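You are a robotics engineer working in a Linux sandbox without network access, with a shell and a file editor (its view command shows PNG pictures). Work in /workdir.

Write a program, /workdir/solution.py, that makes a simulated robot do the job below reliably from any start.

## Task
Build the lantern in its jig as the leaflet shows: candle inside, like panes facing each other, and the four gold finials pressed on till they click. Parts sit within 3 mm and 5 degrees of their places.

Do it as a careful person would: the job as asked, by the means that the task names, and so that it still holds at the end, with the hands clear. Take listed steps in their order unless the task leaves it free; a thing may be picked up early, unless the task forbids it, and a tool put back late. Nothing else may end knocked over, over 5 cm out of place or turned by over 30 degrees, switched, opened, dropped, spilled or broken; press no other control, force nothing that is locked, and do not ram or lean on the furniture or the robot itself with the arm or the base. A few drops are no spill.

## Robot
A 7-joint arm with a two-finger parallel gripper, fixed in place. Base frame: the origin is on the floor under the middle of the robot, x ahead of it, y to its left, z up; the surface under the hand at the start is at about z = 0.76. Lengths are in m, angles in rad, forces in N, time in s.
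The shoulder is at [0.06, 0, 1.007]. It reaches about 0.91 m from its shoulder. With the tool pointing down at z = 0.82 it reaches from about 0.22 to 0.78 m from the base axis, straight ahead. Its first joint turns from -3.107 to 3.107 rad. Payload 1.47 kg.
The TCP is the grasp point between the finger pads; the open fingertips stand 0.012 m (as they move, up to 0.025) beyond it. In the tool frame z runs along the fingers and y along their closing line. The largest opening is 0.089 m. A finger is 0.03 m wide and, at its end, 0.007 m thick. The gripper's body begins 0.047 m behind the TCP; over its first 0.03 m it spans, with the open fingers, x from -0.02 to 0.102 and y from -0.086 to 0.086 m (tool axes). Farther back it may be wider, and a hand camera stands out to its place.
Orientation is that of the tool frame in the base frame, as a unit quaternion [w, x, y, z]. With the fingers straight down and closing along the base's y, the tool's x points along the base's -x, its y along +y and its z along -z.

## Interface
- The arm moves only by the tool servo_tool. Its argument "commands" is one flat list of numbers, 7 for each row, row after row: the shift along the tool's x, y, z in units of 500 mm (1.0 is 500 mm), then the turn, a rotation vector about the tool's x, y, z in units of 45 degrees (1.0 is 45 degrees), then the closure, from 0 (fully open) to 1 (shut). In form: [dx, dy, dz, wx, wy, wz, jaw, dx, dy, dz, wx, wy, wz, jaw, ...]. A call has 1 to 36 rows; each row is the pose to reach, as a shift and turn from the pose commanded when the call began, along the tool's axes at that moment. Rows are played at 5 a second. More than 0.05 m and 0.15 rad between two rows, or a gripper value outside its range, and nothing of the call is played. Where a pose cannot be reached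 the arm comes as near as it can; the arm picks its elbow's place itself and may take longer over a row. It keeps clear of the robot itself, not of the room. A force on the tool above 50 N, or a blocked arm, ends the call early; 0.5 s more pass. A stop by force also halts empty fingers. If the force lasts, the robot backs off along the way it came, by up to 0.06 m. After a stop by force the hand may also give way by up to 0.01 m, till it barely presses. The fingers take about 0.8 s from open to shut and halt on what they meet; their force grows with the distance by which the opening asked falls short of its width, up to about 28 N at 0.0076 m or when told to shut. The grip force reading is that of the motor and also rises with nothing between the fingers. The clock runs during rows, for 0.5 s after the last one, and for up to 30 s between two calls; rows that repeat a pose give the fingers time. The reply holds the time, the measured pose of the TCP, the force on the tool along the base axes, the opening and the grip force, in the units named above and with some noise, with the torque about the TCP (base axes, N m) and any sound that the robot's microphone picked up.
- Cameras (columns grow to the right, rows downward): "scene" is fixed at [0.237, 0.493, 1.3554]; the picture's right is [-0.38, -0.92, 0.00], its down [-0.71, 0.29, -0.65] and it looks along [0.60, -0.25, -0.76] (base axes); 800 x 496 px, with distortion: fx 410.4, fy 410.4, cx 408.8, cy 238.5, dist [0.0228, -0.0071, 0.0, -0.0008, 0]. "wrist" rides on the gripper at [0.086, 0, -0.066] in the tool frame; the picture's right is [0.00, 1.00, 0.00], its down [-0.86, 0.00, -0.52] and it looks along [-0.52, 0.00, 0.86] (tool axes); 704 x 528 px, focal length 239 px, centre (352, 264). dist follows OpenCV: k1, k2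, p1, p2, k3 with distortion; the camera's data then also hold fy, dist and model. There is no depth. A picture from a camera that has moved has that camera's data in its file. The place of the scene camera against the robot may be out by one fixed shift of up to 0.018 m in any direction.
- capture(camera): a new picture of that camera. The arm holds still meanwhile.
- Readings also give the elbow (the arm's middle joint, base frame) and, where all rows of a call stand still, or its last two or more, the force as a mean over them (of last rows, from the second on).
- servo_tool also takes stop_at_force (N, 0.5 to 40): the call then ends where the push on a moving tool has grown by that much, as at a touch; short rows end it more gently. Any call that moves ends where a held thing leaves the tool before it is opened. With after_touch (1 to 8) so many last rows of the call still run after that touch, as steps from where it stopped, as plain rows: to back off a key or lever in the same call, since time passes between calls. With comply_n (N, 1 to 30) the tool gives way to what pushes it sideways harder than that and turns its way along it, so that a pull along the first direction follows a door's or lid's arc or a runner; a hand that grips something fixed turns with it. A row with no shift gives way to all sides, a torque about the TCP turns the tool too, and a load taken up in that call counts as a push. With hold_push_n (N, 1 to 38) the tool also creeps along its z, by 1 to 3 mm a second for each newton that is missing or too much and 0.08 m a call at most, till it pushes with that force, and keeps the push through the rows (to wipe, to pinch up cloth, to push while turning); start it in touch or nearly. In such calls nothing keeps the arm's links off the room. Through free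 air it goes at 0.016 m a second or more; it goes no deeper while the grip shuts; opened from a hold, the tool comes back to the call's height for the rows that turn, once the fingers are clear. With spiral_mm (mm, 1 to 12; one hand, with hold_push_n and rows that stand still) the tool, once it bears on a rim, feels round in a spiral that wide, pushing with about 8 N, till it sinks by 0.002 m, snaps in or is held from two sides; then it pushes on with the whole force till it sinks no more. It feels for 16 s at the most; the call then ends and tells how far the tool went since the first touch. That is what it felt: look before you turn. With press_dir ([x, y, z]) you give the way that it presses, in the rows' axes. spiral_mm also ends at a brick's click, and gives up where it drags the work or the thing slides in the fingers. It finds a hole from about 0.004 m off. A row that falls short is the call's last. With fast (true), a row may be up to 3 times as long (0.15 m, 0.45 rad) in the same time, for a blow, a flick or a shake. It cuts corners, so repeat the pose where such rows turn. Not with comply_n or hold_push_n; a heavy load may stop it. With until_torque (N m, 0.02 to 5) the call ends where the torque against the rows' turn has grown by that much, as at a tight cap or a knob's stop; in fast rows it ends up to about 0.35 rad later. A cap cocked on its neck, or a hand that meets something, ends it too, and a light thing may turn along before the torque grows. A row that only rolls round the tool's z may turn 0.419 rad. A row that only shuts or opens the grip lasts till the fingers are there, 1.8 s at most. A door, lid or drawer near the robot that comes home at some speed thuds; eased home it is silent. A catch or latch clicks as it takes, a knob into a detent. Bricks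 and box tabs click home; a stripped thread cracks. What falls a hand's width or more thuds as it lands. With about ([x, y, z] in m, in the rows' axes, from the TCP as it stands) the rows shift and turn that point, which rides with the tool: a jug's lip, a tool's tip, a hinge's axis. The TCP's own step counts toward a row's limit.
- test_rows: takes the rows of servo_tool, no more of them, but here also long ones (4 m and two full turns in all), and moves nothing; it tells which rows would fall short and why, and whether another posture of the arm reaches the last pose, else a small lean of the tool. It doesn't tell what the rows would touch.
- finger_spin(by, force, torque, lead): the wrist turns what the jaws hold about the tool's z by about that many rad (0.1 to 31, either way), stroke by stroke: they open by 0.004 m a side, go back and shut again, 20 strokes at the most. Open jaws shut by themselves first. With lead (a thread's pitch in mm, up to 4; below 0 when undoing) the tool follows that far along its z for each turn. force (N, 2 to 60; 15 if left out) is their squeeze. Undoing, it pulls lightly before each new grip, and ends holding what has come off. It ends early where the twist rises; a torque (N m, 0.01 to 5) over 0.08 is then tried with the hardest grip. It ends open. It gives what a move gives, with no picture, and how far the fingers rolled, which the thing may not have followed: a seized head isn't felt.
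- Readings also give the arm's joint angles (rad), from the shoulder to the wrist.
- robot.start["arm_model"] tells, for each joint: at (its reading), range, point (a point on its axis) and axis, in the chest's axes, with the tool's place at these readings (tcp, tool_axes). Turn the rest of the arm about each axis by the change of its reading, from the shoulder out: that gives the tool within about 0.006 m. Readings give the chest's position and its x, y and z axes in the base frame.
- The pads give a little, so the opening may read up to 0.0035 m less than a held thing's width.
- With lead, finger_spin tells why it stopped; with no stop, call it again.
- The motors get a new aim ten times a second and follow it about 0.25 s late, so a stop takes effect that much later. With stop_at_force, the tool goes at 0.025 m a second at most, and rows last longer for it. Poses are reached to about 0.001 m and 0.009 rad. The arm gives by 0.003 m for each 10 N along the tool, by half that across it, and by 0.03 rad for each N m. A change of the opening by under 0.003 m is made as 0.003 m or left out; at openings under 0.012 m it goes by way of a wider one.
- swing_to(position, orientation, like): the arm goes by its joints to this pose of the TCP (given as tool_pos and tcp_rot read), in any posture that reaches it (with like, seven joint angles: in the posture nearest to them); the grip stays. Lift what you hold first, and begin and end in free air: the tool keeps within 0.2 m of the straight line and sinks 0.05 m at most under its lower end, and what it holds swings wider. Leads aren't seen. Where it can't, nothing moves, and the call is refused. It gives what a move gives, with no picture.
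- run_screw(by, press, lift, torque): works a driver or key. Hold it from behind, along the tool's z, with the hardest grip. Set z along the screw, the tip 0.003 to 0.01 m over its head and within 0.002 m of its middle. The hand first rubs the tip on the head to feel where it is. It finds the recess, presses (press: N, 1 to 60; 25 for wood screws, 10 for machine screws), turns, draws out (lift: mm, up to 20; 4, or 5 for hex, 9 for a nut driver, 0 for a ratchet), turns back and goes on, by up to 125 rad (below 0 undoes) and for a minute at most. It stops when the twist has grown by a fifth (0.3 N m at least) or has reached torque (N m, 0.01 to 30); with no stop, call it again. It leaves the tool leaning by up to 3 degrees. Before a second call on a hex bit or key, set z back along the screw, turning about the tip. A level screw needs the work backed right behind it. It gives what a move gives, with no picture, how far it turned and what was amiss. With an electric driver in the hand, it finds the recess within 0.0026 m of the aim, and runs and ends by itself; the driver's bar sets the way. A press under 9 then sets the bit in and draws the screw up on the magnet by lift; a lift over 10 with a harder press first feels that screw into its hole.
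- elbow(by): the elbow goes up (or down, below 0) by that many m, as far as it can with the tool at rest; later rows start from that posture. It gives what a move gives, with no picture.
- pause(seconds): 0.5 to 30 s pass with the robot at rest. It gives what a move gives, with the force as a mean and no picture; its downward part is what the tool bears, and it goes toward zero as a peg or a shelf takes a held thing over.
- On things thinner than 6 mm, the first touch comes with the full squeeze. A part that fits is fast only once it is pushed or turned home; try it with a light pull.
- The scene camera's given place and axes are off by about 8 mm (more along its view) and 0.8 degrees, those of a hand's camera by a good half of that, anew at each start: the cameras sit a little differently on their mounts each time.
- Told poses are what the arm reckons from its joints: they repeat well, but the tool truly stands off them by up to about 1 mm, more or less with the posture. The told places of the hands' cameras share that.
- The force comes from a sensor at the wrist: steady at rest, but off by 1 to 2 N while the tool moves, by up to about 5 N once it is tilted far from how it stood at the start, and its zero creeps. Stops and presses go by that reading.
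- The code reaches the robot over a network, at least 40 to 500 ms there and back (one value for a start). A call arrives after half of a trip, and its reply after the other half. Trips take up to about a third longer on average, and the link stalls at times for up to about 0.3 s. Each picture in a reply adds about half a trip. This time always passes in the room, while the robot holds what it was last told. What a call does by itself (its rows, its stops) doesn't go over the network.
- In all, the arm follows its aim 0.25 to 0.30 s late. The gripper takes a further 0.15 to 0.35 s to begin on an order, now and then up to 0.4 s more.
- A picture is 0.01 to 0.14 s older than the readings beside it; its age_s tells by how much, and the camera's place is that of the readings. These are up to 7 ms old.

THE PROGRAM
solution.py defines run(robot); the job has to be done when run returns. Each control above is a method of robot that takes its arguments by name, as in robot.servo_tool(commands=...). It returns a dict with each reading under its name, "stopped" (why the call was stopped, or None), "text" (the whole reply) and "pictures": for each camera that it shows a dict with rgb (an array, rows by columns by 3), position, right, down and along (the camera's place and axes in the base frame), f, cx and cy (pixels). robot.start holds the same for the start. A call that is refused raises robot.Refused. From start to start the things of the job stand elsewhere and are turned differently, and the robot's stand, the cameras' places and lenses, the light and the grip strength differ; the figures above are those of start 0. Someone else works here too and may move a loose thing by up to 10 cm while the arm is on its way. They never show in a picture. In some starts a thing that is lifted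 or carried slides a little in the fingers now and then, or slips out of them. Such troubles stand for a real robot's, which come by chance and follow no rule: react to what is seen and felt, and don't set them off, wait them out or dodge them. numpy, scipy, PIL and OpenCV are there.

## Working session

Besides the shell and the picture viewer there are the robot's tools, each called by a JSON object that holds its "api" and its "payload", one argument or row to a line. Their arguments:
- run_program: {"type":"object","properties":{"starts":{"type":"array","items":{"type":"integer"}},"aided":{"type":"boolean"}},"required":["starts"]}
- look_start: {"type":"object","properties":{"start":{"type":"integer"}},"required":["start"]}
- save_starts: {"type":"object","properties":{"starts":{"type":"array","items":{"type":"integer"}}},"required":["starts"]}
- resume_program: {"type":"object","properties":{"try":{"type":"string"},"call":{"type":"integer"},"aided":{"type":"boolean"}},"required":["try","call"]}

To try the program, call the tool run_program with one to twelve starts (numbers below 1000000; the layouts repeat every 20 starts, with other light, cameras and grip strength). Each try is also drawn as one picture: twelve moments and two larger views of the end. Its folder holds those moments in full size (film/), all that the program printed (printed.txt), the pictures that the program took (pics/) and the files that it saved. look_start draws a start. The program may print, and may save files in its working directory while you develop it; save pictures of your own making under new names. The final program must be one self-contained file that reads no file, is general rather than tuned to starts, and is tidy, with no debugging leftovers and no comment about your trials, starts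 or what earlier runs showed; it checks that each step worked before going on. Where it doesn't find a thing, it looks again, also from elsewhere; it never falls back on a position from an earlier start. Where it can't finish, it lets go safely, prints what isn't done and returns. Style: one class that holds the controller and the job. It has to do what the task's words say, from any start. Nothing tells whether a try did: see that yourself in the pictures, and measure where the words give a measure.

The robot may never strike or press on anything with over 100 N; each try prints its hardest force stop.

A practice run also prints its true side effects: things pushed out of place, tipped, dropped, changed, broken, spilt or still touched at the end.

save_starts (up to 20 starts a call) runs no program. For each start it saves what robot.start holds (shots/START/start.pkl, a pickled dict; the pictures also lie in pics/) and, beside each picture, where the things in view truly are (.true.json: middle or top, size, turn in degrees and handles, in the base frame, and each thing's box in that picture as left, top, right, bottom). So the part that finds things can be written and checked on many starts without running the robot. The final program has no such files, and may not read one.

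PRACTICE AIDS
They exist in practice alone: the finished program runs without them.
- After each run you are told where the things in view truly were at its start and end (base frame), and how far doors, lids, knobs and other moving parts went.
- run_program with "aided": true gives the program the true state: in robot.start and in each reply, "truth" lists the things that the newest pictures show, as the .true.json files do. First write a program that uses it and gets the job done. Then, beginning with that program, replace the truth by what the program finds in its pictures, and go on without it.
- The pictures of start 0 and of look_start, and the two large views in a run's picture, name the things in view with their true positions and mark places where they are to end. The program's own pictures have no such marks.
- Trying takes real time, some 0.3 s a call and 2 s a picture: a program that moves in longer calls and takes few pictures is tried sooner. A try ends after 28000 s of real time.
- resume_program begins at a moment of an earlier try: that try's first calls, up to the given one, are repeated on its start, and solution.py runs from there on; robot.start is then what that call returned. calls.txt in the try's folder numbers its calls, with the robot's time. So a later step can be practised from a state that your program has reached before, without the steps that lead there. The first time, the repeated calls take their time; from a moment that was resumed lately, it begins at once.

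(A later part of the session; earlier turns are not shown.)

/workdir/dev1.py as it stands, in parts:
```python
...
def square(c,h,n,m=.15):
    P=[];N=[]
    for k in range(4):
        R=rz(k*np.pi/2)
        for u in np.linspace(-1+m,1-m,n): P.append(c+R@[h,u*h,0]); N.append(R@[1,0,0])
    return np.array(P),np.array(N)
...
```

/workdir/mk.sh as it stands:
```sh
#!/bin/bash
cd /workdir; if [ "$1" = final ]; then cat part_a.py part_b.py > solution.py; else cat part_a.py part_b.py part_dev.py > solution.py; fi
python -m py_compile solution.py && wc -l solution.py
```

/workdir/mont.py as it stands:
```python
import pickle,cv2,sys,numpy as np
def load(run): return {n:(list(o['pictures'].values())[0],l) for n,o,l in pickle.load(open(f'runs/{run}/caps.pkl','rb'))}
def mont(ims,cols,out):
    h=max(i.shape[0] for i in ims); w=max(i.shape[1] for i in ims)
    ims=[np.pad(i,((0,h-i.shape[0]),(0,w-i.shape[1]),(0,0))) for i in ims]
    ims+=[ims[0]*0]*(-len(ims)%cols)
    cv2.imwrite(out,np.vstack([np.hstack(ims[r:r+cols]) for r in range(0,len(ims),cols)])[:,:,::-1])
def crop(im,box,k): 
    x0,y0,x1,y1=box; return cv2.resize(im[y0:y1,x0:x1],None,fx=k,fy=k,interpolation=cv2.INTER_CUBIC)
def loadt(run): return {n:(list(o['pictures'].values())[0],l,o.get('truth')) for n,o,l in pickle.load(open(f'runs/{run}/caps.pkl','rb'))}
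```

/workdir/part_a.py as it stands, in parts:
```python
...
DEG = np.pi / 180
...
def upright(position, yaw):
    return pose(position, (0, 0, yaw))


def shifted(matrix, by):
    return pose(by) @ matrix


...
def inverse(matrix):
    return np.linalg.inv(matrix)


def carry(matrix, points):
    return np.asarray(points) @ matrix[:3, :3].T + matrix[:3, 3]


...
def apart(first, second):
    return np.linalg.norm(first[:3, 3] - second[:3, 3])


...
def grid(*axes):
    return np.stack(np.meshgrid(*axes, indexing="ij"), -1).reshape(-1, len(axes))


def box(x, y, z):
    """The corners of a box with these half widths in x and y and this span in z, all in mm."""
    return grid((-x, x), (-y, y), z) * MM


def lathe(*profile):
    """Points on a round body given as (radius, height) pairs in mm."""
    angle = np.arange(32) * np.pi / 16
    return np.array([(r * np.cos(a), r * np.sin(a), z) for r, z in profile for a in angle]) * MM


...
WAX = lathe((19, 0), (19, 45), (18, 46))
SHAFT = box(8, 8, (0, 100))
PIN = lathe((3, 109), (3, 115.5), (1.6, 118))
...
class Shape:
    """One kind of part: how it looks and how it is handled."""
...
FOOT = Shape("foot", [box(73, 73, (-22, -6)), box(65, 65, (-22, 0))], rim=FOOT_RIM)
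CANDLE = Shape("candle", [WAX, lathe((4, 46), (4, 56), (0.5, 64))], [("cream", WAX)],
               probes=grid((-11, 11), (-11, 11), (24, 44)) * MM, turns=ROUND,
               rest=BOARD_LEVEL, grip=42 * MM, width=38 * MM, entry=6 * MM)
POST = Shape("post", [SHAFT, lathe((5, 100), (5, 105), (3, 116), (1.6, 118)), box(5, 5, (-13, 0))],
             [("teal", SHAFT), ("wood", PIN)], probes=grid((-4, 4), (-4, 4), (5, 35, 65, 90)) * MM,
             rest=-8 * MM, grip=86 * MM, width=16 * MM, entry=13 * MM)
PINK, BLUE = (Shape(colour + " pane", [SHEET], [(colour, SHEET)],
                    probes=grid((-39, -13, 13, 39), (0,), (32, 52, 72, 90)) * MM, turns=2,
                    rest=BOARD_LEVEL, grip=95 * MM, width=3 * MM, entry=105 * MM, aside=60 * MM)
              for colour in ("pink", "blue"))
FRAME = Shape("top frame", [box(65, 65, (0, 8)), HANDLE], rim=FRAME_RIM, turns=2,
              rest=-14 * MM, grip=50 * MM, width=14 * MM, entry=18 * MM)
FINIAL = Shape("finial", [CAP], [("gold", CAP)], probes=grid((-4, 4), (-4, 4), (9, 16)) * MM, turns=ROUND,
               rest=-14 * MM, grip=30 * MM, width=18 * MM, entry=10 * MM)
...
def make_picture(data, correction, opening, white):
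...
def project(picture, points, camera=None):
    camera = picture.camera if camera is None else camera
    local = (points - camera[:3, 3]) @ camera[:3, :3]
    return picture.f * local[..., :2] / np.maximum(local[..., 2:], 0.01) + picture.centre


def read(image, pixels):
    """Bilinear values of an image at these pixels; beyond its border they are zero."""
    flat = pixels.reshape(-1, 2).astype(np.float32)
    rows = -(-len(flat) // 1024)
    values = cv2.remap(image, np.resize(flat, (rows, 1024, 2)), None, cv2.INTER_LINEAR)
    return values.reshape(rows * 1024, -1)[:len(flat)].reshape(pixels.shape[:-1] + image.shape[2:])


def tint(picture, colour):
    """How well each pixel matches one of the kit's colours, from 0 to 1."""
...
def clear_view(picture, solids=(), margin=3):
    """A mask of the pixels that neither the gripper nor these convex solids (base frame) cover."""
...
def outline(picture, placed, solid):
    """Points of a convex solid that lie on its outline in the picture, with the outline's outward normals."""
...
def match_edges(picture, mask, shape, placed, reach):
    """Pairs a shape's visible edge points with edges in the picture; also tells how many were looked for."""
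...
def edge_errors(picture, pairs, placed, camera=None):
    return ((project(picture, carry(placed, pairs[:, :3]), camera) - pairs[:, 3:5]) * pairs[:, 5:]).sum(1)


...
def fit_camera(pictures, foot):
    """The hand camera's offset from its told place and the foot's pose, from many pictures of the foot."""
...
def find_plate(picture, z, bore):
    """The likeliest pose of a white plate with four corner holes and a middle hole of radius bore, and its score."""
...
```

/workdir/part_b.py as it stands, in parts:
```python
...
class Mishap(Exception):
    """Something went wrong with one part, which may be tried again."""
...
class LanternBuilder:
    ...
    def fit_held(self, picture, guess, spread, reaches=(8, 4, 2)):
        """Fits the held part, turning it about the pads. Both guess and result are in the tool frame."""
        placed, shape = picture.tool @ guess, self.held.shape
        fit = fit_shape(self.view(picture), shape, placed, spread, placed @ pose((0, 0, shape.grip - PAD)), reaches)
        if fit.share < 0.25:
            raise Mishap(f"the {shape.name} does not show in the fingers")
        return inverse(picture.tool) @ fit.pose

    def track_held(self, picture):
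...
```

```bash
cd /workdir; head -50 runs/009_start1/log.txt; head -45 runs/009_start10/log.txt
```

```text
   cam [ 2.7 -0.8  4.1] [ 0.2  0.  -0.1] foot [420.4 119.8 821.2] [0. 0. 0.] from [418. 124. 822.] [0. 0. 0.] 1.0
[28 t44 p28] survey 
     candle [-74.6 175.5 -22. ] [0. 0. 0.] ERR [ 0.7  0.2 -0.8] true yaw -90.0 tilt 0
     post [ 40.6 365.6  -8. ] [ 0.   0.  -0.7] ERR [ 0.9  0.4 -0.3] true yaw -90.0 tilt 0
     post [-34.8 295.5  -8. ] [0.  0.  1.2] ERR [ 0.5  0.3 -0.3] true yaw -90.0 tilt 0
     post [ 40.6 295.   -8. ] [ 0.   0.  -1.5] ERR [ 0.9 -0.2 -0.3] true yaw -90.0 tilt 0
     post [-34.6 365.3  -8. ] [ 0.   0.  -0.3] ERR [ 0.7  0.1 -0.3] true yaw -90.0 tilt 0
     pink pane [  21.7 -295.7  -22. ] [ 0.   0.  89.3] ERR [ 2.2 -1.  -0.8] true yaw -90.0 tilt 0
     pink pane [  80.4 -174.5  -22. ] [ 0.   0.  89.7] ERR [ 0.8  0.3 -0.8] true yaw -90.0 tilt 0
     blue pane [  80.4 -294.4  -22. ] [ 0.   0.  89.7] ERR [ 0.8  0.4 -0.8] true yaw -90.0 tilt 0
     blue pane [  20.9 -174.3  -22. ] [ 0.   0.  89.6] ERR [ 1.3  0.5 -0.8] true yaw -90.0 tilt 0
     top frame [ 45.4 175.6 -14. ] [ 0.  0. 90.] ERR [ 0.7  0.4 -0.8] true yaw -90.0 tilt 0
     finial [ -49.6 -141.2  -14. ] [0. 0. 0.] ERR [ 0.8 -1.4 -0.3] true yaw -90.0 tilt 0
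     finial [ -49.8 -201.7  -14. ] [0. 0. 0.] ERR [ 0.7  0.1 -0.3] true yaw -90.0 tilt 0
     finial [ -49.7 -264.   -14. ] [0. 0. 0.] ERR [ 0.8 -0.2 -0.3] true yaw -90.0 tilt 0
     finial [ -49.7 -327.   -14. ] [0. 0. 0.] ERR [ 0.7 -1.3 -0.3] true yaw -90.0 tilt 0
[28 t44 p28] plan ==== candle lean 0 pick 0 place 0
      fit candle d [ 0.4 -0.6  0. ] [0. 0. 0.] n 66 s 0.72
[31 t55 p31] measure ERR [ 1.1 -0.4 -0.8] true yaw -90.0 tilt 0 joints [0.421, -0.126, 0.375, 2.351, 0.059, 0.908, 0.754]
[33 t60 p31] lower False z 0.8412 F [-0.1, -0.3, 0.1]
      fit candle d [-1.4  0.2  1.1] [0.3 0.1 0. ] n 6 s 0.07
[40 t77 p35] lower True z 0.8413 F [-0.2, -0.1, 0.4] origin -22.0
[42 t80 p35] let_go 
[50 t89 p50] survey 
     candle [-74.9 175.  -22. ] [0. 0. 0.] ERR [ 0.4 -0.2 -0.8] true yaw -90.0 tilt 0
     post [ 40.5 365.4  -8. ] [ 0.   0.  -0.4] ERR [ 0.8  0.2 -0.3] true yaw -90.0 tilt 0
     post [-34.9 295.2  -8. ] [0.  0.  1.2] ERR [ 0.4 -0.  -0.3] true yaw -90.0 tilt 0
     post [ 40.5 294.9  -8. ] [ 0.   0.  -0.5] ERR [ 0.8 -0.3 -0.3] true yaw -90.0 tilt 0
     post [-34.7 365.4  -8. ] [ 0.  0. -0.] ERR [ 0.6  0.2 -0.3] true yaw -90.0 tilt 0
     pink pane [  21.  -294.6  -22. ] [ 0.   0.  89.8] ERR [ 1.5  0.2 -0.8] true yaw -90.0 tilt 0
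     pink pane [  78.  -174.3  -22. ] [ 0.  0. 90.] ERR [-1.6  0.5 -0.8] true yaw -90.0 tilt 0
     blue pane [  20.8 -174.5  -22. ] [ 0.   0.  89.8] ERR [ 1.2  0.3 -0.8] true yaw -90.0 tilt 0
     blue pane [  80.5 -294.3  -22. ] [ 0.   0.  89.8] ERR [ 0.9  0.5 -0.8] true yaw -90.0 tilt 0
     top frame [ 45.3 175.6 -14. ] [ 0.  0. 90.] ERR [ 0.6  0.4 -0.8] true yaw -90.0 tilt 0
     finial [ -49.6 -141.   -14. ] [0. 0. 0.] ERR [ 0.8 -1.2 -0.3] true yaw -90.0 tilt 0
     finial [ -49.7 -202.   -14. ] [0. 0. 0.] ERR [ 0.8 -0.2 -0.3] true yaw -90.0 tilt 0
     finial [ -49.6 -263.8  -14. ] [0. 0. 0.] ERR [ 0.8 -0.  -0.3] true yaw -90.0 tilt 0
     finial [ -49.7 -326.5  -14. ] [0. 0. 0.] ERR [ 0.7 -0.7 -0.3] true yaw -90.0 tilt 0
[50 t89 p50] plan ==== candle lean 0 pick 0 place 0
      fit candle d [ 0.6 -0.4  0. ] [0. 0. 0.] n 65 s 0.71
[53 t100 p53] measure ERR [ 1.  -0.7 -0.8] true yaw -90.0 tilt 0 joints [0.653, -0.115, 0.148, 2.356, 0.019, 0.899, 0.792]
[55 t105 p53] lower False z 0.8412 F [0.2, 0.0, 0.3]
      fit candle d [-1.4  0.4  1.4] [0.4 0.1 0. ] n 4 s 0.05
[62 t122 p57] lower True z 0.8408 F [0.1, -0.2, 0.5] origin -22.4
[64 t126 p57] let_go 
[72 t135 p72] survey 
     candle [-74.6 174.8 -22. ] [0. 0. 0.] ERR [ 0.7  0.6 -0.8] true yaw -90.0 tilt 0
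     post [ 40.4 365.8  -8. ] [ 0.   0.  -0.4] ERR [ 0.7  0.6 -0.3] true yaw -90.0 tilt 0
     post [-35.  295.2  -8. ] [0.  0.  0.7] ERR [ 0.3 -0.  -0.3] true yaw -90.0 tilt 0
     post [ 40.4 295.4  -8. ] [ 0.   0.  -1.7] ERR [ 0.7  0.2 -0.3] true yaw -90.0 tilt 0
   cam [ 2.4 -0.9  3.4] [ 0.1 -0.2  0.4] foot [570.4 120.1 821. ] [0. 0. 0.] from [570. 124. 822.] [0. 0. 0.] 1.0
[28 t44 p28] survey 
     candle [-74.7 175.3 -22. ] [0. 0. 0.] ERR [ 0.6  0.3 -1. ] true yaw -90.0 tilt 0
     post [-34.7 295.3  -8. ] [0.  0.  0.2] ERR [ 0.4  0.4 -0.5] true yaw -90.0 tilt 0
     post [ 40.5 365.6  -8. ] [ 0.   0.  -0.6] ERR [ 0.6  0.7 -0.5] true yaw -90.0 tilt 0
     post [-34.6 365.6  -8. ] [ 0.   0.  -0.1] ERR [ 0.5  0.6 -0.5] true yaw -90.0 tilt 0
     post [ 40.4 295.4  -8. ] [ 0.   0.  -0.9] ERR [ 0.5  0.5 -0.5] true yaw -90.0 tilt 0
     pink pane [  78.  -174.8  -22. ] [ 0.   0.  89.7] ERR [-1.5  0.4 -1. ] true yaw -90.0 tilt 0
     pink pane [  19.1 -293.7  -22. ] [ 0.   0.  88.1] ERR [-0.3  1.4 -1. ] true yaw -90.0 tilt 0
     blue pane [  20.4 -174.8  -22. ] [ 0.   0.  89.8] ERR [ 1.   0.3 -1. ] true yaw -90.0 tilt 0
     blue pane [  80.2 -295.5  -22. ] [ 0.   0.  89.9] ERR [ 0.8 -0.3 -1. ] true yaw -90.0 tilt 0
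     top frame [ 45.4 175.  -14. ] [ 0.  0. 90.] ERR [ 0.6  0.1 -1. ] true yaw -90.0 tilt 0
     finial [ -49.9 -202.6  -14. ] [0. 0. 0.] ERR [ 0.6 -0.5 -0.5] true yaw -90.0 tilt 0
     finial [ -49.9 -140.3  -14. ] [0. 0. 0.] ERR [ 0.6 -0.3 -0.5] true yaw -90.0 tilt 0
     finial [ -49.9 -264.1  -14. ] [0. 0. 0.] ERR [ 0.7 -0.1 -0.5] true yaw -90.0 tilt 0
     finial [ -50.1 -326.   -14. ] [0. 0. 0.] ERR [ 0.6  0.1 -0.5] true yaw -90.0 tilt 0
[28 t44 p28] plan ==== candle lean 0 pick 0 place 0
      fit candle d [0.4 0.1 0. ] [0. 0. 0.] n 70 s 0.76
[31 t56 p31] measure ERR [ 1.   0.4 -1. ] true yaw -90.0 tilt 0 joints [0.414, 0.253, 0.195, 1.904, -0.058, 0.988, 0.641]
[33 t61 p31] lower False z 0.8410 F [0.4, -0.2, 0.2]
      fit candle d [-0.4  0.7  3. ] [ 0.7 -0.1  0. ] n 8 s 0.10
[40 t77 p35] lower True z 0.8419 F [-0.4, 0.2, 0.9] origin -21.8
[42 t81 p35] let_go 
[50 t90 p50] survey 
     candle [-74.3 175.5 -22. ] [0. 0. 0.] ERR [ 0.9  0.5 -1. ] true yaw -90.0 tilt 0
     post [-34.8 295.3  -8. ] [0.  0.  0.7] ERR [ 0.3  0.3 -0.5] true yaw -90.0 tilt 0
     post [-34.7 365.4  -8. ] [0.  0.  0.3] ERR [ 0.4  0.4 -0.5] true yaw -90.0 tilt 0
     post [ 40.5 365.4  -8. ] [ 0.   0.  -0.6] ERR [ 0.6  0.5 -0.5] true yaw -90.0 tilt 0
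     post [ 40.4 295.   -8. ] [ 0.   0.  -0.2] ERR [ 0.5  0.1 -0.5] true yaw -90.0 tilt 0
     pink pane [  21.9 -297.   -22. ] [ 0.   0.  88.8] ERR [ 2.5 -1.9 -1. ] true yaw -90.0 tilt 0
     pink pane [  78.2 -174.8  -22. ] [ 0.   0.  89.7] ERR [-1.3  0.4 -1. ] true yaw -90.0 tilt 0
     blue pane [  20.4 -174.8  -22. ] [ 0.   0.  89.8] ERR [ 0.9  0.3 -1. ] true yaw -90.0 tilt 0
     blue pane [  80.3 -295.3  -22. ] [ 0.   0.  90.1] ERR [ 0.9 -0.1 -1. ] true yaw -90.0 tilt 0
     top frame [ 45.4 174.8 -14. ] [ 0.  0. 90.] ERR [ 0.6 -0.1 -1. ] true yaw -90.0 tilt 0
     finial [ -50.  -202.7  -14. ] [0. 0. 0.] ERR [ 0.6 -0.7 -0.5] true yaw -90.0 tilt 0
     finial [ -50.  -140.4  -14. ] [0. 0. 0.] ERR [ 0.5 -0.4 -0.5] true yaw -90.0 tilt 0
     finial [ -50.  -326.2  -14. ] [0. 0. 0.] ERR [ 0.6 -0.2 -0.5] true yaw -90.0 tilt 0
     finial [ -50.1 -264.3  -14. ] [0. 0. 0.] ERR [ 0.5 -0.2 -0.5] true yaw -90.0 tilt 0
[50 t90 p50] plan ==== candle lean 0 pick 0 place 0
      fit candle d [0.3 0.5 0. ] [0. 0. 0.] n 69 s 0.75
[53 t101 p53] measure ERR [ 1.2  1.  -1. ] true yaw -90.0 tilt 0 joints [0.579, 0.248, 0.021, 1.913, -0.009, 0.984, 0.604]
[55 t106 p53] lower False z 0.8410 F [-0.3, 0.3, 0.0]
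      fit candle d [-1.1 -0.3  1.3] [-0.2  0.1  0. ] n 7 s 0.09
[62 t123 p57] lower True z 0.8411 F [0.0, 0.0, 0.7] origin -22.2
[64 t127 p57] let_go 
```

```bash
cd /workdir; cat > rp.py <<'E'
"""offline helpers on a recorded run"""
import pickle,cv2,numpy as np,re,sys,time
from part_a import *
from mont import mont,crop
np.set_printoptions(linewidth=200,suppress=True,precision=2)
class Run:
    def __init__(s,name):
        s.name=name; s.calls=pickle.load(open(f'runs/{name}/calls.pkl','rb'))
        s.caps=[i+1 for i,c in enumerate(s.calls) if c[0]=='capture']
        s.c=np.eye(4); s.white=None
        ps=[s.pic(i) for i in s.caps[1:8]]
        sc,P=find_plate(s.pic(s.caps[0]),.822,0)
        s.c,s.foot,s.share=fit_camera(ps,P)
        pts=carry(s.foot,grid((-.035,.035),np.linspace(-.035,.035,9),(0,)))
        s.white=np.median(np.vstack([read(p.rgb,project(p,pts)) for p in ps]),0)
    def rgb(s,i): return np.ascontiguousarray(cv2.imread(f'runs/{s.name}/pics/{i:03d}_wrist.png')[:,:,::-1])
    def reading(s,i): return [c[2] for c in s.calls[:i] if 'grip_width' in c[2]][-1]
    def pic(s,i):
        d=dict(s.calls[i-1][2]['pictures']['wrist']); d['rgb']=s.rgb(i)
        return make_picture(d,s.c,s.reading(i)['grip_width'],s.white)
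    def truth(s,i):
        K={'battery candle':(CANDLE,.032),'grooved post':(POST,.0525),'pink lantern pane':(PINK,.048),'blue lantern pane':(BLUE,.048),'lantern top frame':(FRAME,.022),'gilt finial':(FINIAL,.0105),'lantern foot':(FOOT,-.011)}
        return [(K[t['name']][0],upright(np.array(t['centre'])-[0,0,K[t['name']][1]+.001],t['yaw']*DEG)) for t in s.calls[i-1][2].get('truth',[]) if t['name'] in K]
    def near(s,i,shape):
        p=s.pic(i); return min([P for k,P in s.truth(i) if k is shape],key=lambda P:apart(P,p.tool))
def draw(p,shape,placed,mask=None,k=4,half=(60,90),gamma=.6,reach=2):
    c=project(p,carry(placed,np.vstack(shape.solids))).mean(0)
    x0,y0=int(np.clip(c[0]-half[0],0,704-2*half[0])),int(np.clip(c[1]-half[1],0,528-2*half[1]))
    if mask is None: mask=clear_view(p)
    rgb=(255*(p.rgb/255)**gamma); rgb[...,2]+=40*(1-mask)
    im=crop(rgb.clip(0,255).astype(np.uint8),(x0,y0,x0+2*half[0],y0+2*half[1]),k).copy()
    f=lambda q:tuple(int(v) for v in np.round((q-(x0,y0)+.5)*k-.5))
    for col,s in shape.outlines:
        pts,n=outline(p,placed,s)
        for q in project(p,carry(placed,pts)): cv2.circle(im,f(q),1,(255,0,0),-1)
    if shape.rim is not None:
        for q in project(p,carry(placed,shape.rim[:,:3])): cv2.circle(im,f(q),1,(255,0,0),-1)
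    pairs,_=match_edges(p,mask,shape,placed,reach)
    for q in pairs[:,3:5]: cv2.circle(im,f(q),1,(0,255,0),-1)
    return im
def chroma(p,px):
    v=read(((cv2.GaussianBlur(p.rgb,(0,0),.6)+2)/p.white).astype(np.float32),px)
    return np.log(v[:,0]/v[:,1]),np.log(v[:,2]/v[:,1]),v.mean(1)
E
python - <<'E'
from rp import *
ims=[]
for n in ('009_start1','009_start10'):
    r=Run(n); p=r.pic(35); P=r.near(35,CANDLE); ims.append(draw(p,CANDLE,P,half=(70,100)))
    ims.append(crop(cv2.cvtColor((tint(p,'cream')*255).astype(np.uint8),cv2.COLOR_GRAY2RGB),(282,240,422,440),4))
    print([np.percentile(c,(5,50,95)) for c in chroma(p,project(p,carry(P,lathe((15,10),(15,44)))))], r.reading(35)['grip_width'])
mont(ims,4,'v/m.png')
E
```

```text
[ WARN:0@0.236] global loadsave.cpp:275 findDecoder imread_('runs/009_start1/pics/006_wrist.png'): can't open/read file: check file path/integrity
Traceback (most recent call last):
  File "<stdin>", line 4, in <module>
  File "/workdir/rp.py", line 11, in __init__
    ps=[s.pic(i) for i in s.caps[1:8]]
        ~~~~~^^^
  File "/workdir/rp.py", line 19, in pic
    d=dict(s.calls[i-1][2]['pictures']['wrist']); d['rgb']=s.rgb(i)
                                                           ~~~~~^^^
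  File "/workdir/rp.py", line 16, in rgb
    def rgb(s,i): return np.ascontiguousarray(cv2.imread(f'runs/{s.name}/pics/{i:03d}_wrist.png')[:,:,::-1])
                                              ~~~~~~~~~~~~~~~~~~~~~~~~~~~~~~~~~~~~~~~~~~~~~~~~~~~^^^^^^^^^^
TypeError: 'NoneType' object is not subscriptable
```

View /workdir/v/m.png

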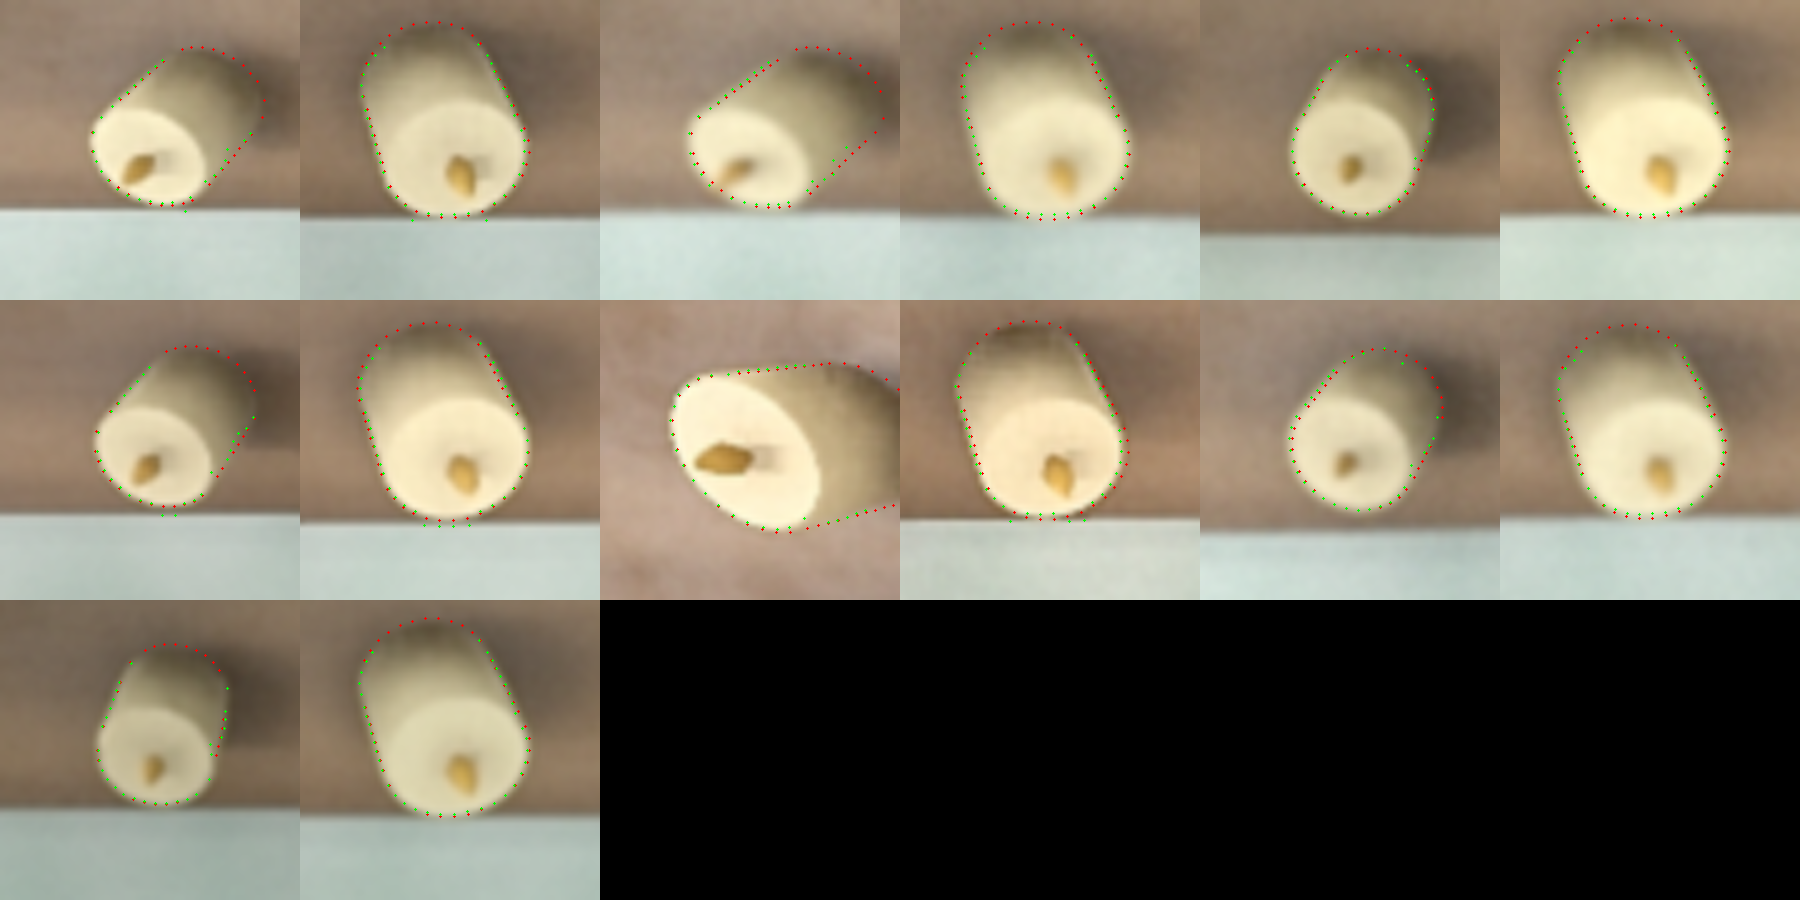

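```bash
cd /workdir; ls runs/009_start1/pics/*wrist.png | head -14 | xargs -n1 basename | tr '\n' ' '; head -12 runs/009_start1/calls.txt; python - <<'E'
import pickle
c=pickle.load(open('runs/009_start1/calls.pkl','rb')); print([i+1 for i,x in enumerate(c) if x[0]=='capture'][:14], sum(x[0]=='capture' for x in c))
E
ls runs/009_start1/pics/*wrist.png | wc -l
```

```text
000_wrist.png 003_wrist.png 007_wrist.png 010_wrist.png 012_wrist.png 015_wrist.png 017_wrist.png 021_wrist.png 024_wrist.png 028_wrist.png 030_wrist.png 032_wrist.png 035_wrist.png 039_wrist.png 1 3.7 s swing_to
2 5.0 s servo_tool
3 5.1 s capture
4 7.7 s servo_tool
5 9.1 s servo_tool
6 9.2 s capture
7 10.9 s servo_tool
8 11.0 s capture
9 13.3 s servo_tool
10 13.4 s capture
11 17.5 s servo_tool
12 17.6 s capture
[3, 6, 8, 10, 12, 14, 17, 19, 22, 24, 26, 28, 31, 35] 38
39
```

```bash
cd /workdir; python - <<'E'
s=open('rp.py').read()
s=s.replace("        s.c=np.eye(4); s.white=None","        import glob; s.files=dict(zip(s.caps,sorted(glob.glob(f'runs/{name}/pics/*_wrist.png'),key=lambda f:int(f.split('/')[-1].split('_')[0]))[1:]))\n        s.c=np.eye(4); s.white=None").replace("cv2.imread(f'runs/{s.name}/pics/{i:03d}_wrist.png')","cv2.imread(s.files[i])")
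open('rp.py','w').write(s)
E
python - <<'E'
from rp import *
ims=[]
for n in ('009_start1','009_start10'):
    r=Run(n); p=r.pic(35); P=r.near(35,CANDLE); ims.append(draw(p,CANDLE,P,half=(70,100)))
    ims.append(crop(cv2.cvtColor((tint(p,'cream')*255).astype(np.uint8),cv2.COLOR_GRAY2RGB),(282,240,422,440),4))
    print([np.percentile(c,(5,50,95)) for c in chroma(p,project(p,carry(P,lathe((15,10),(15,44)))))], r.reading(35)['grip_width'])
mont(ims,4,'v/m.png')
E
```

```text
[array([0.06, 0.09, 0.18]), array([-0.37, -0.29, -0.23]), array([0.22, 0.33, 0.61])] 0.038
[array([0.07, 0.09, 0.19]), array([-0.46, -0.28, -0.21]), array([0.24, 0.33, 0.59])] 0.0381
```

View /workdir/v/m.png

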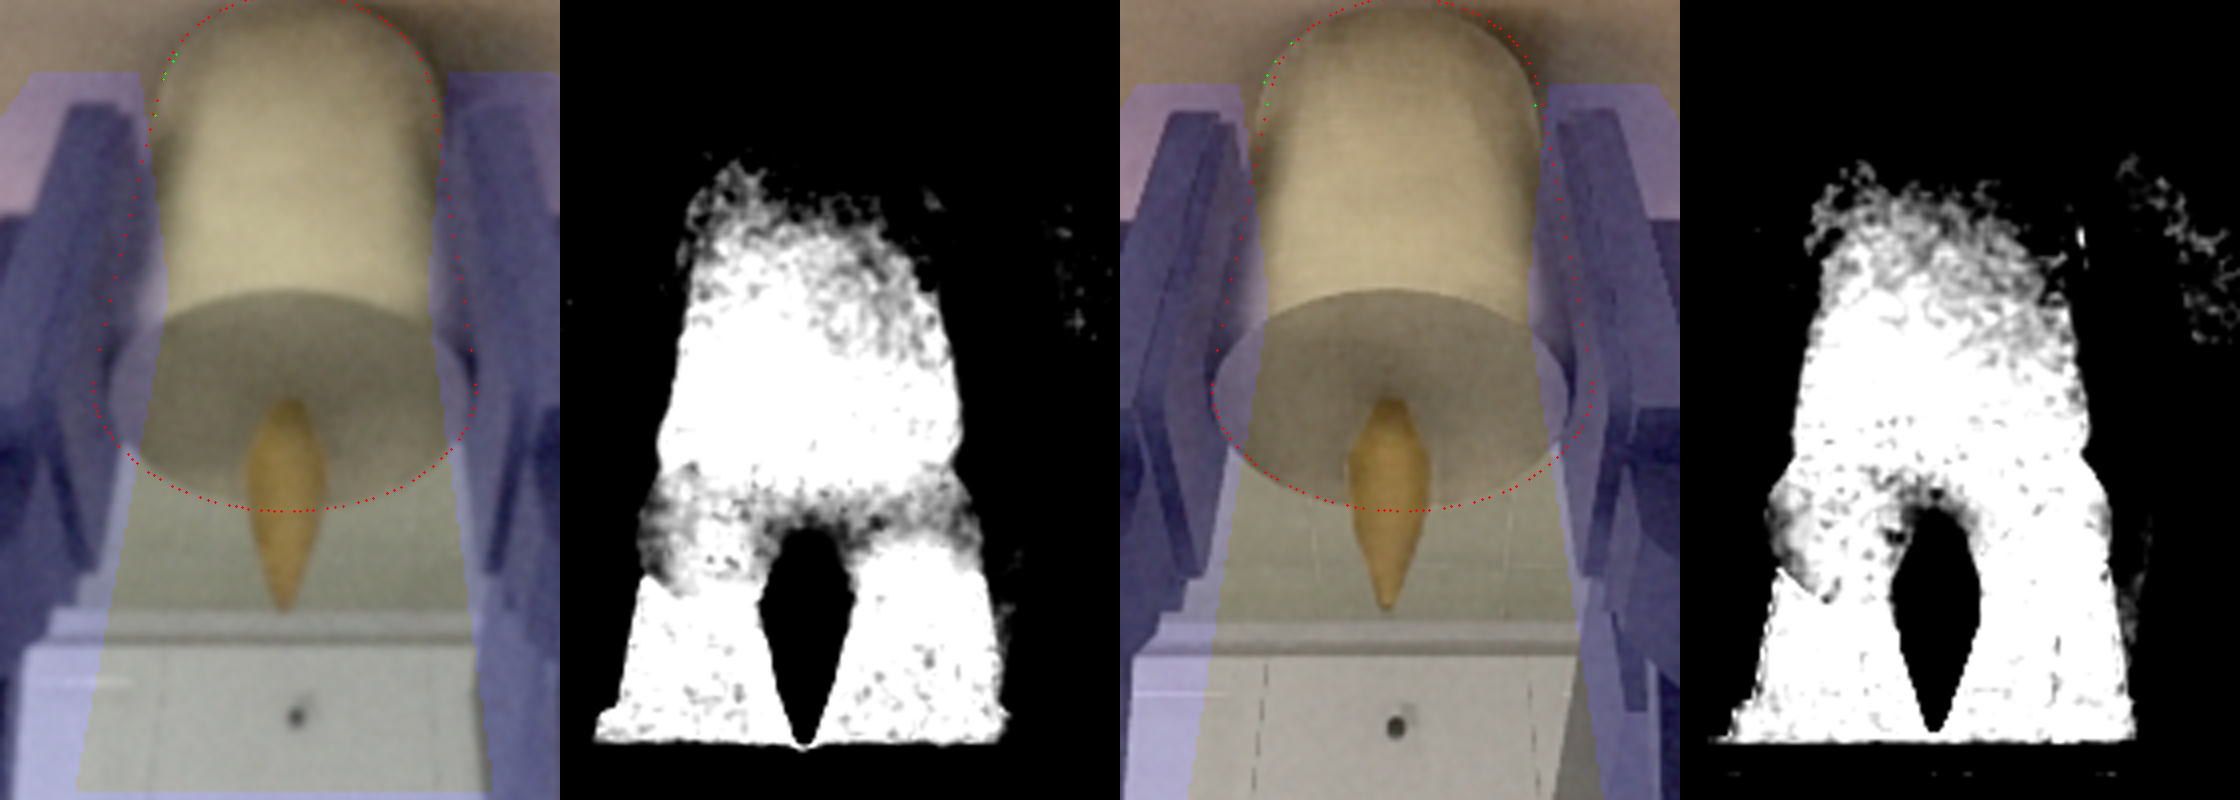

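```bash
cd /workdir; python - <<'E'
from rp import *
import itertools
R=[Run(n) for n in ('009_start1','009_start10')]
data=[]
for r in R:
    for i in (31,35,53,57):
        p=r.pic(i); P=shifted(r.near(i,CANDLE),[.0004,0,0]); data.append((p,P))
print([np.percentile(c,(5,50,95)) for p,P in data[1:2] for c in chroma(p,project(p,carry(P,lathe((1,52),(1,58)))))])
best=[]
for z0,rw,zw,zt in itertools.product((47,),(2.8,3.2,3.6),(51,52,53,54),(63,64,65)):
    F=lathe((1.5,z0),(rw*.92,zw-1.5),(rw,zw),(rw*.85,zw+3),(.6,zt)); S=Shape('f',[F],[('gold',F)]); e=[];n=0
    for p,P in data[1::2]:
        pairs,s=match_edges(p,clear_view(p),S,P,3); e+=list(edge_errors(p,pairs,P)); n+=s
    best.append((np.sqrt(np.mean(np.square(e))),len(e)/n,z0,rw,zw,zt))
for b in sorted(best)[:5]: print(np.round(b,2))
E
```

```text
[array([0.26, 0.28, 0.29]), array([-0.87, -0.78, -0.72]), array([0.27, 0.29, 0.32])]
[ 1.37  0.72 47.    3.2  53.   63.  ]
[ 1.4   0.69 47.    3.2  52.   63.  ]
[ 1.43  0.67 47.    2.8  54.   63.  ]
[ 1.43  0.7  47.    3.2  52.   64.  ]
[ 1.44  0.72 47.    3.6  51.   63.  ]
```

```bash
cd /workdir; python - <<'E'
s=open('part_a.py').read()
s=s.replace('''SHAFT = box(8, 8, (0, 100))''','''FLAME = lathe((1.5, 47), (2.9, 51.3), (3.2, 52.8), (2.7, 56), (0.6, 63.5))
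SHAFT = box(8, 8, (0, 100))''').replace('''[WAX, lathe((4, 46), (4, 56), (0.5, 64))], [("cream", WAX)],''','''[WAX, FLAME], [("cream", WAX), ("gold", FLAME)],''')
open('part_a.py','w').write(s)
s=open('part_b.py').read()
s=s.replace('''        if fit.share < 0.25:
            raise Mishap(f"the {shape.name} does not show in the fingers")
        return inverse(picture.tool) @ fit.pose
''','''        return inverse(picture.tool) @ fit.pose if fit.share > 0.2 and fit.matched >= 10 else guess
''')
open('part_b.py','w').write(s)
E
./mk.sh
```

```text
945 solution.py
```

{"api": "run_program", "payload": {
  "starts": [1,10],
  "aided": true
}}

```text
start 1: the program ran to its end; ended at 732 s after 477 calls; force stops 0; side effects: none; picture: runs/010_start1/film.png
truly, at the start (base frame, m): battery candle middle [0.345, 0.295, 0.832], turned -90.0 degrees; grooved post middle [0.385, 0.485, 0.866], turned -90.0 degrees; grooved post middle [0.385, 0.415, 0.866], turned -90.0 degrees; grooved post middle [0.46, 0.485, 0.866], turned -90.0 degrees; grooved post middle [0.46, 0.415, 0.866], turned -90.0 degrees; pink lantern pane middle [0.5, -0.055, 0.848], turned -90.0 degrees; blue lantern pane middle [0.5, -0.175, 0.848], turned -90.0 degrees; blue lantern pane middle [0.44, -0.055, 0.848], turned -90.0 degrees; pink lantern pane middle [0.44, -0.175, 0.848], turned -90.0 degrees; lantern top frame middle [0.465, 0.295, 0.83], turned -90.0 degrees; gilt finial middle [0.37, -0.02, 0.818], turned -90.0 degrees; gilt finial middle [0.37, -0.082, 0.818], turned -90.0 degrees; gilt finial middle [0.37, -0.144, 0.818], turned -90.0 degrees; gilt finial middle [0.37, -0.206, 0.818], turned -90.0 degrees; drying box door middle [0.751, -0.126, 0.887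], turned to 0.0 degrees (shut 0.0, open 110.0); lantern foot middle [0.42, 0.12, 0.811], turned -90.0 degrees
truly, at the end (base frame, m): battery candle middle [0.421, 0.12, 0.848], turned -91.0 degrees; grooved post middle [0.469, 0.072, 0.874], turned -90.0 degrees; grooved post middle [0.469, 0.168, 0.874], turned -180.0 degrees; grooved post middle [0.373, 0.072, 0.874], turned -89.0 degrees; grooved post middle [0.373, 0.168, 0.874], turned -90.0 degrees; pink lantern pane middle [0.373, 0.12, 0.87], turned -90.0 degrees; blue lantern pane middle [0.422, 0.072, 0.87], turned 0.0 degrees; blue lantern pane middle [0.421, 0.168, 0.87], turned 0.0 degrees; lantern top frame middle [0.42, 0.12, 0.944], turned 90.0 degrees; gilt finial middle [0.469, 0.168, 0.941], turned -89.0 degrees; gilt finial middle [0.469, 0.072, 0.941], turned -3.0 degrees; gilt finial middle [0.373, 0.168, 0.941], turned 0.0 degrees; gilt finial middle [0.373, 0.072, 0.941], turned -91.0 degrees; lantern foot middle [0.42, 0.12, 0.811], turned -90.0 degrees; lantern work board middle [0.42, 0.12, 0.792], turned -90.0 degrees; sponge middle [0.7, 0.145, 0.776]
truly, parts that move: drying box door turns from 0 (shut) to 110 (open) degrees: 0 at the start, 0 to 0 on the way, 0 at the end; drying box knob turns from -35 (shut) to 35 (open) degrees: -35 at the start, -35 to -35 on the way, -35 at the end
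The lantern is built.
calls 477 t 732.1 real 1044

start 10: the program ran to its end; ended at 323 s after 235 calls; force stops 0; side effects: none; picture: runs/010_start10/film.png
truly, at the start (base frame, m): battery candle middle [0.495, 0.295, 0.832], turned -90.0 degrees; grooved post middle [0.535, 0.485, 0.866], turned -90.0 degrees; grooved post middle [0.535, 0.415, 0.866], turned -90.0 degrees; grooved post middle [0.61, 0.485, 0.866], turned -90.0 degrees; grooved post middle [0.61, 0.415, 0.866], turned -90.0 degrees; pink lantern pane middle [0.65, -0.055, 0.848], turned -90.0 degrees; blue lantern pane middle [0.65, -0.175, 0.848], turned -90.0 degrees; blue lantern pane middle [0.59, -0.055, 0.848], turned -90.0 degrees; pink lantern pane middle [0.59, -0.175, 0.848], turned -90.0 degrees; lantern top frame middle [0.615, 0.295, 0.83], turned -90.0 degrees; gilt finial middle [0.52, -0.02, 0.818], turned -90.0 degrees; gilt finial middle [0.52, -0.082, 0.818], turned -90.0 degrees; gilt finial middle [0.52, -0.144, 0.818], turned -90.0 degrees; gilt finial middle [0.52, -0.206, 0.818], turned -90.0 degrees
truly, at the end (base frame, m): battery candle middle [0.571, 0.12, 0.848], turned -90.0 degrees; grooved post middle [0.618, 0.072, 0.874], turned -90.0 degrees; grooved post middle [0.619, 0.168, 0.874], turned 0.0 degrees; grooved post middle [0.542, 0.485, 0.822], turned -90.0 degrees; grooved post middle [0.523, 0.168, 0.874], turned -180.0 degrees; pink lantern pane middle [0.65, -0.055, 0.848], turned -90.0 degrees; blue lantern pane middle [0.65, -0.175, 0.848], turned -90.0 degrees; blue lantern pane middle [0.59, -0.055, 0.848], turned -90.0 degrees; pink lantern pane middle [0.59, -0.175, 0.848], turned -90.0 degrees; lantern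 top frame middle [0.615, 0.295, 0.83], turned -90.0 degrees; gilt finial middle [0.52, -0.02, 0.818], turned -90.0 degrees; gilt finial middle [0.52, -0.082, 0.818], turned -90.0 degrees; gilt finial middle [0.52, -0.144, 0.818], turned -90.0 degrees; gilt finial middle [0.52, -0.206, 0.818], turned -90.0 degrees; paint cup middle [0.82, 0.55, 0.79], turned -90.0 degrees; mixing cup middle [0.832, 0.458, 0.795], turned -90.0 degrees
Trying again: the post is not where it was.
Stopped: the post does not go into its place. Not done: post, pink pane, blue pane, blue pane, pink pane, top frame, finial, finial, finial, finial.
calls 235 t 322.7 real 390
```

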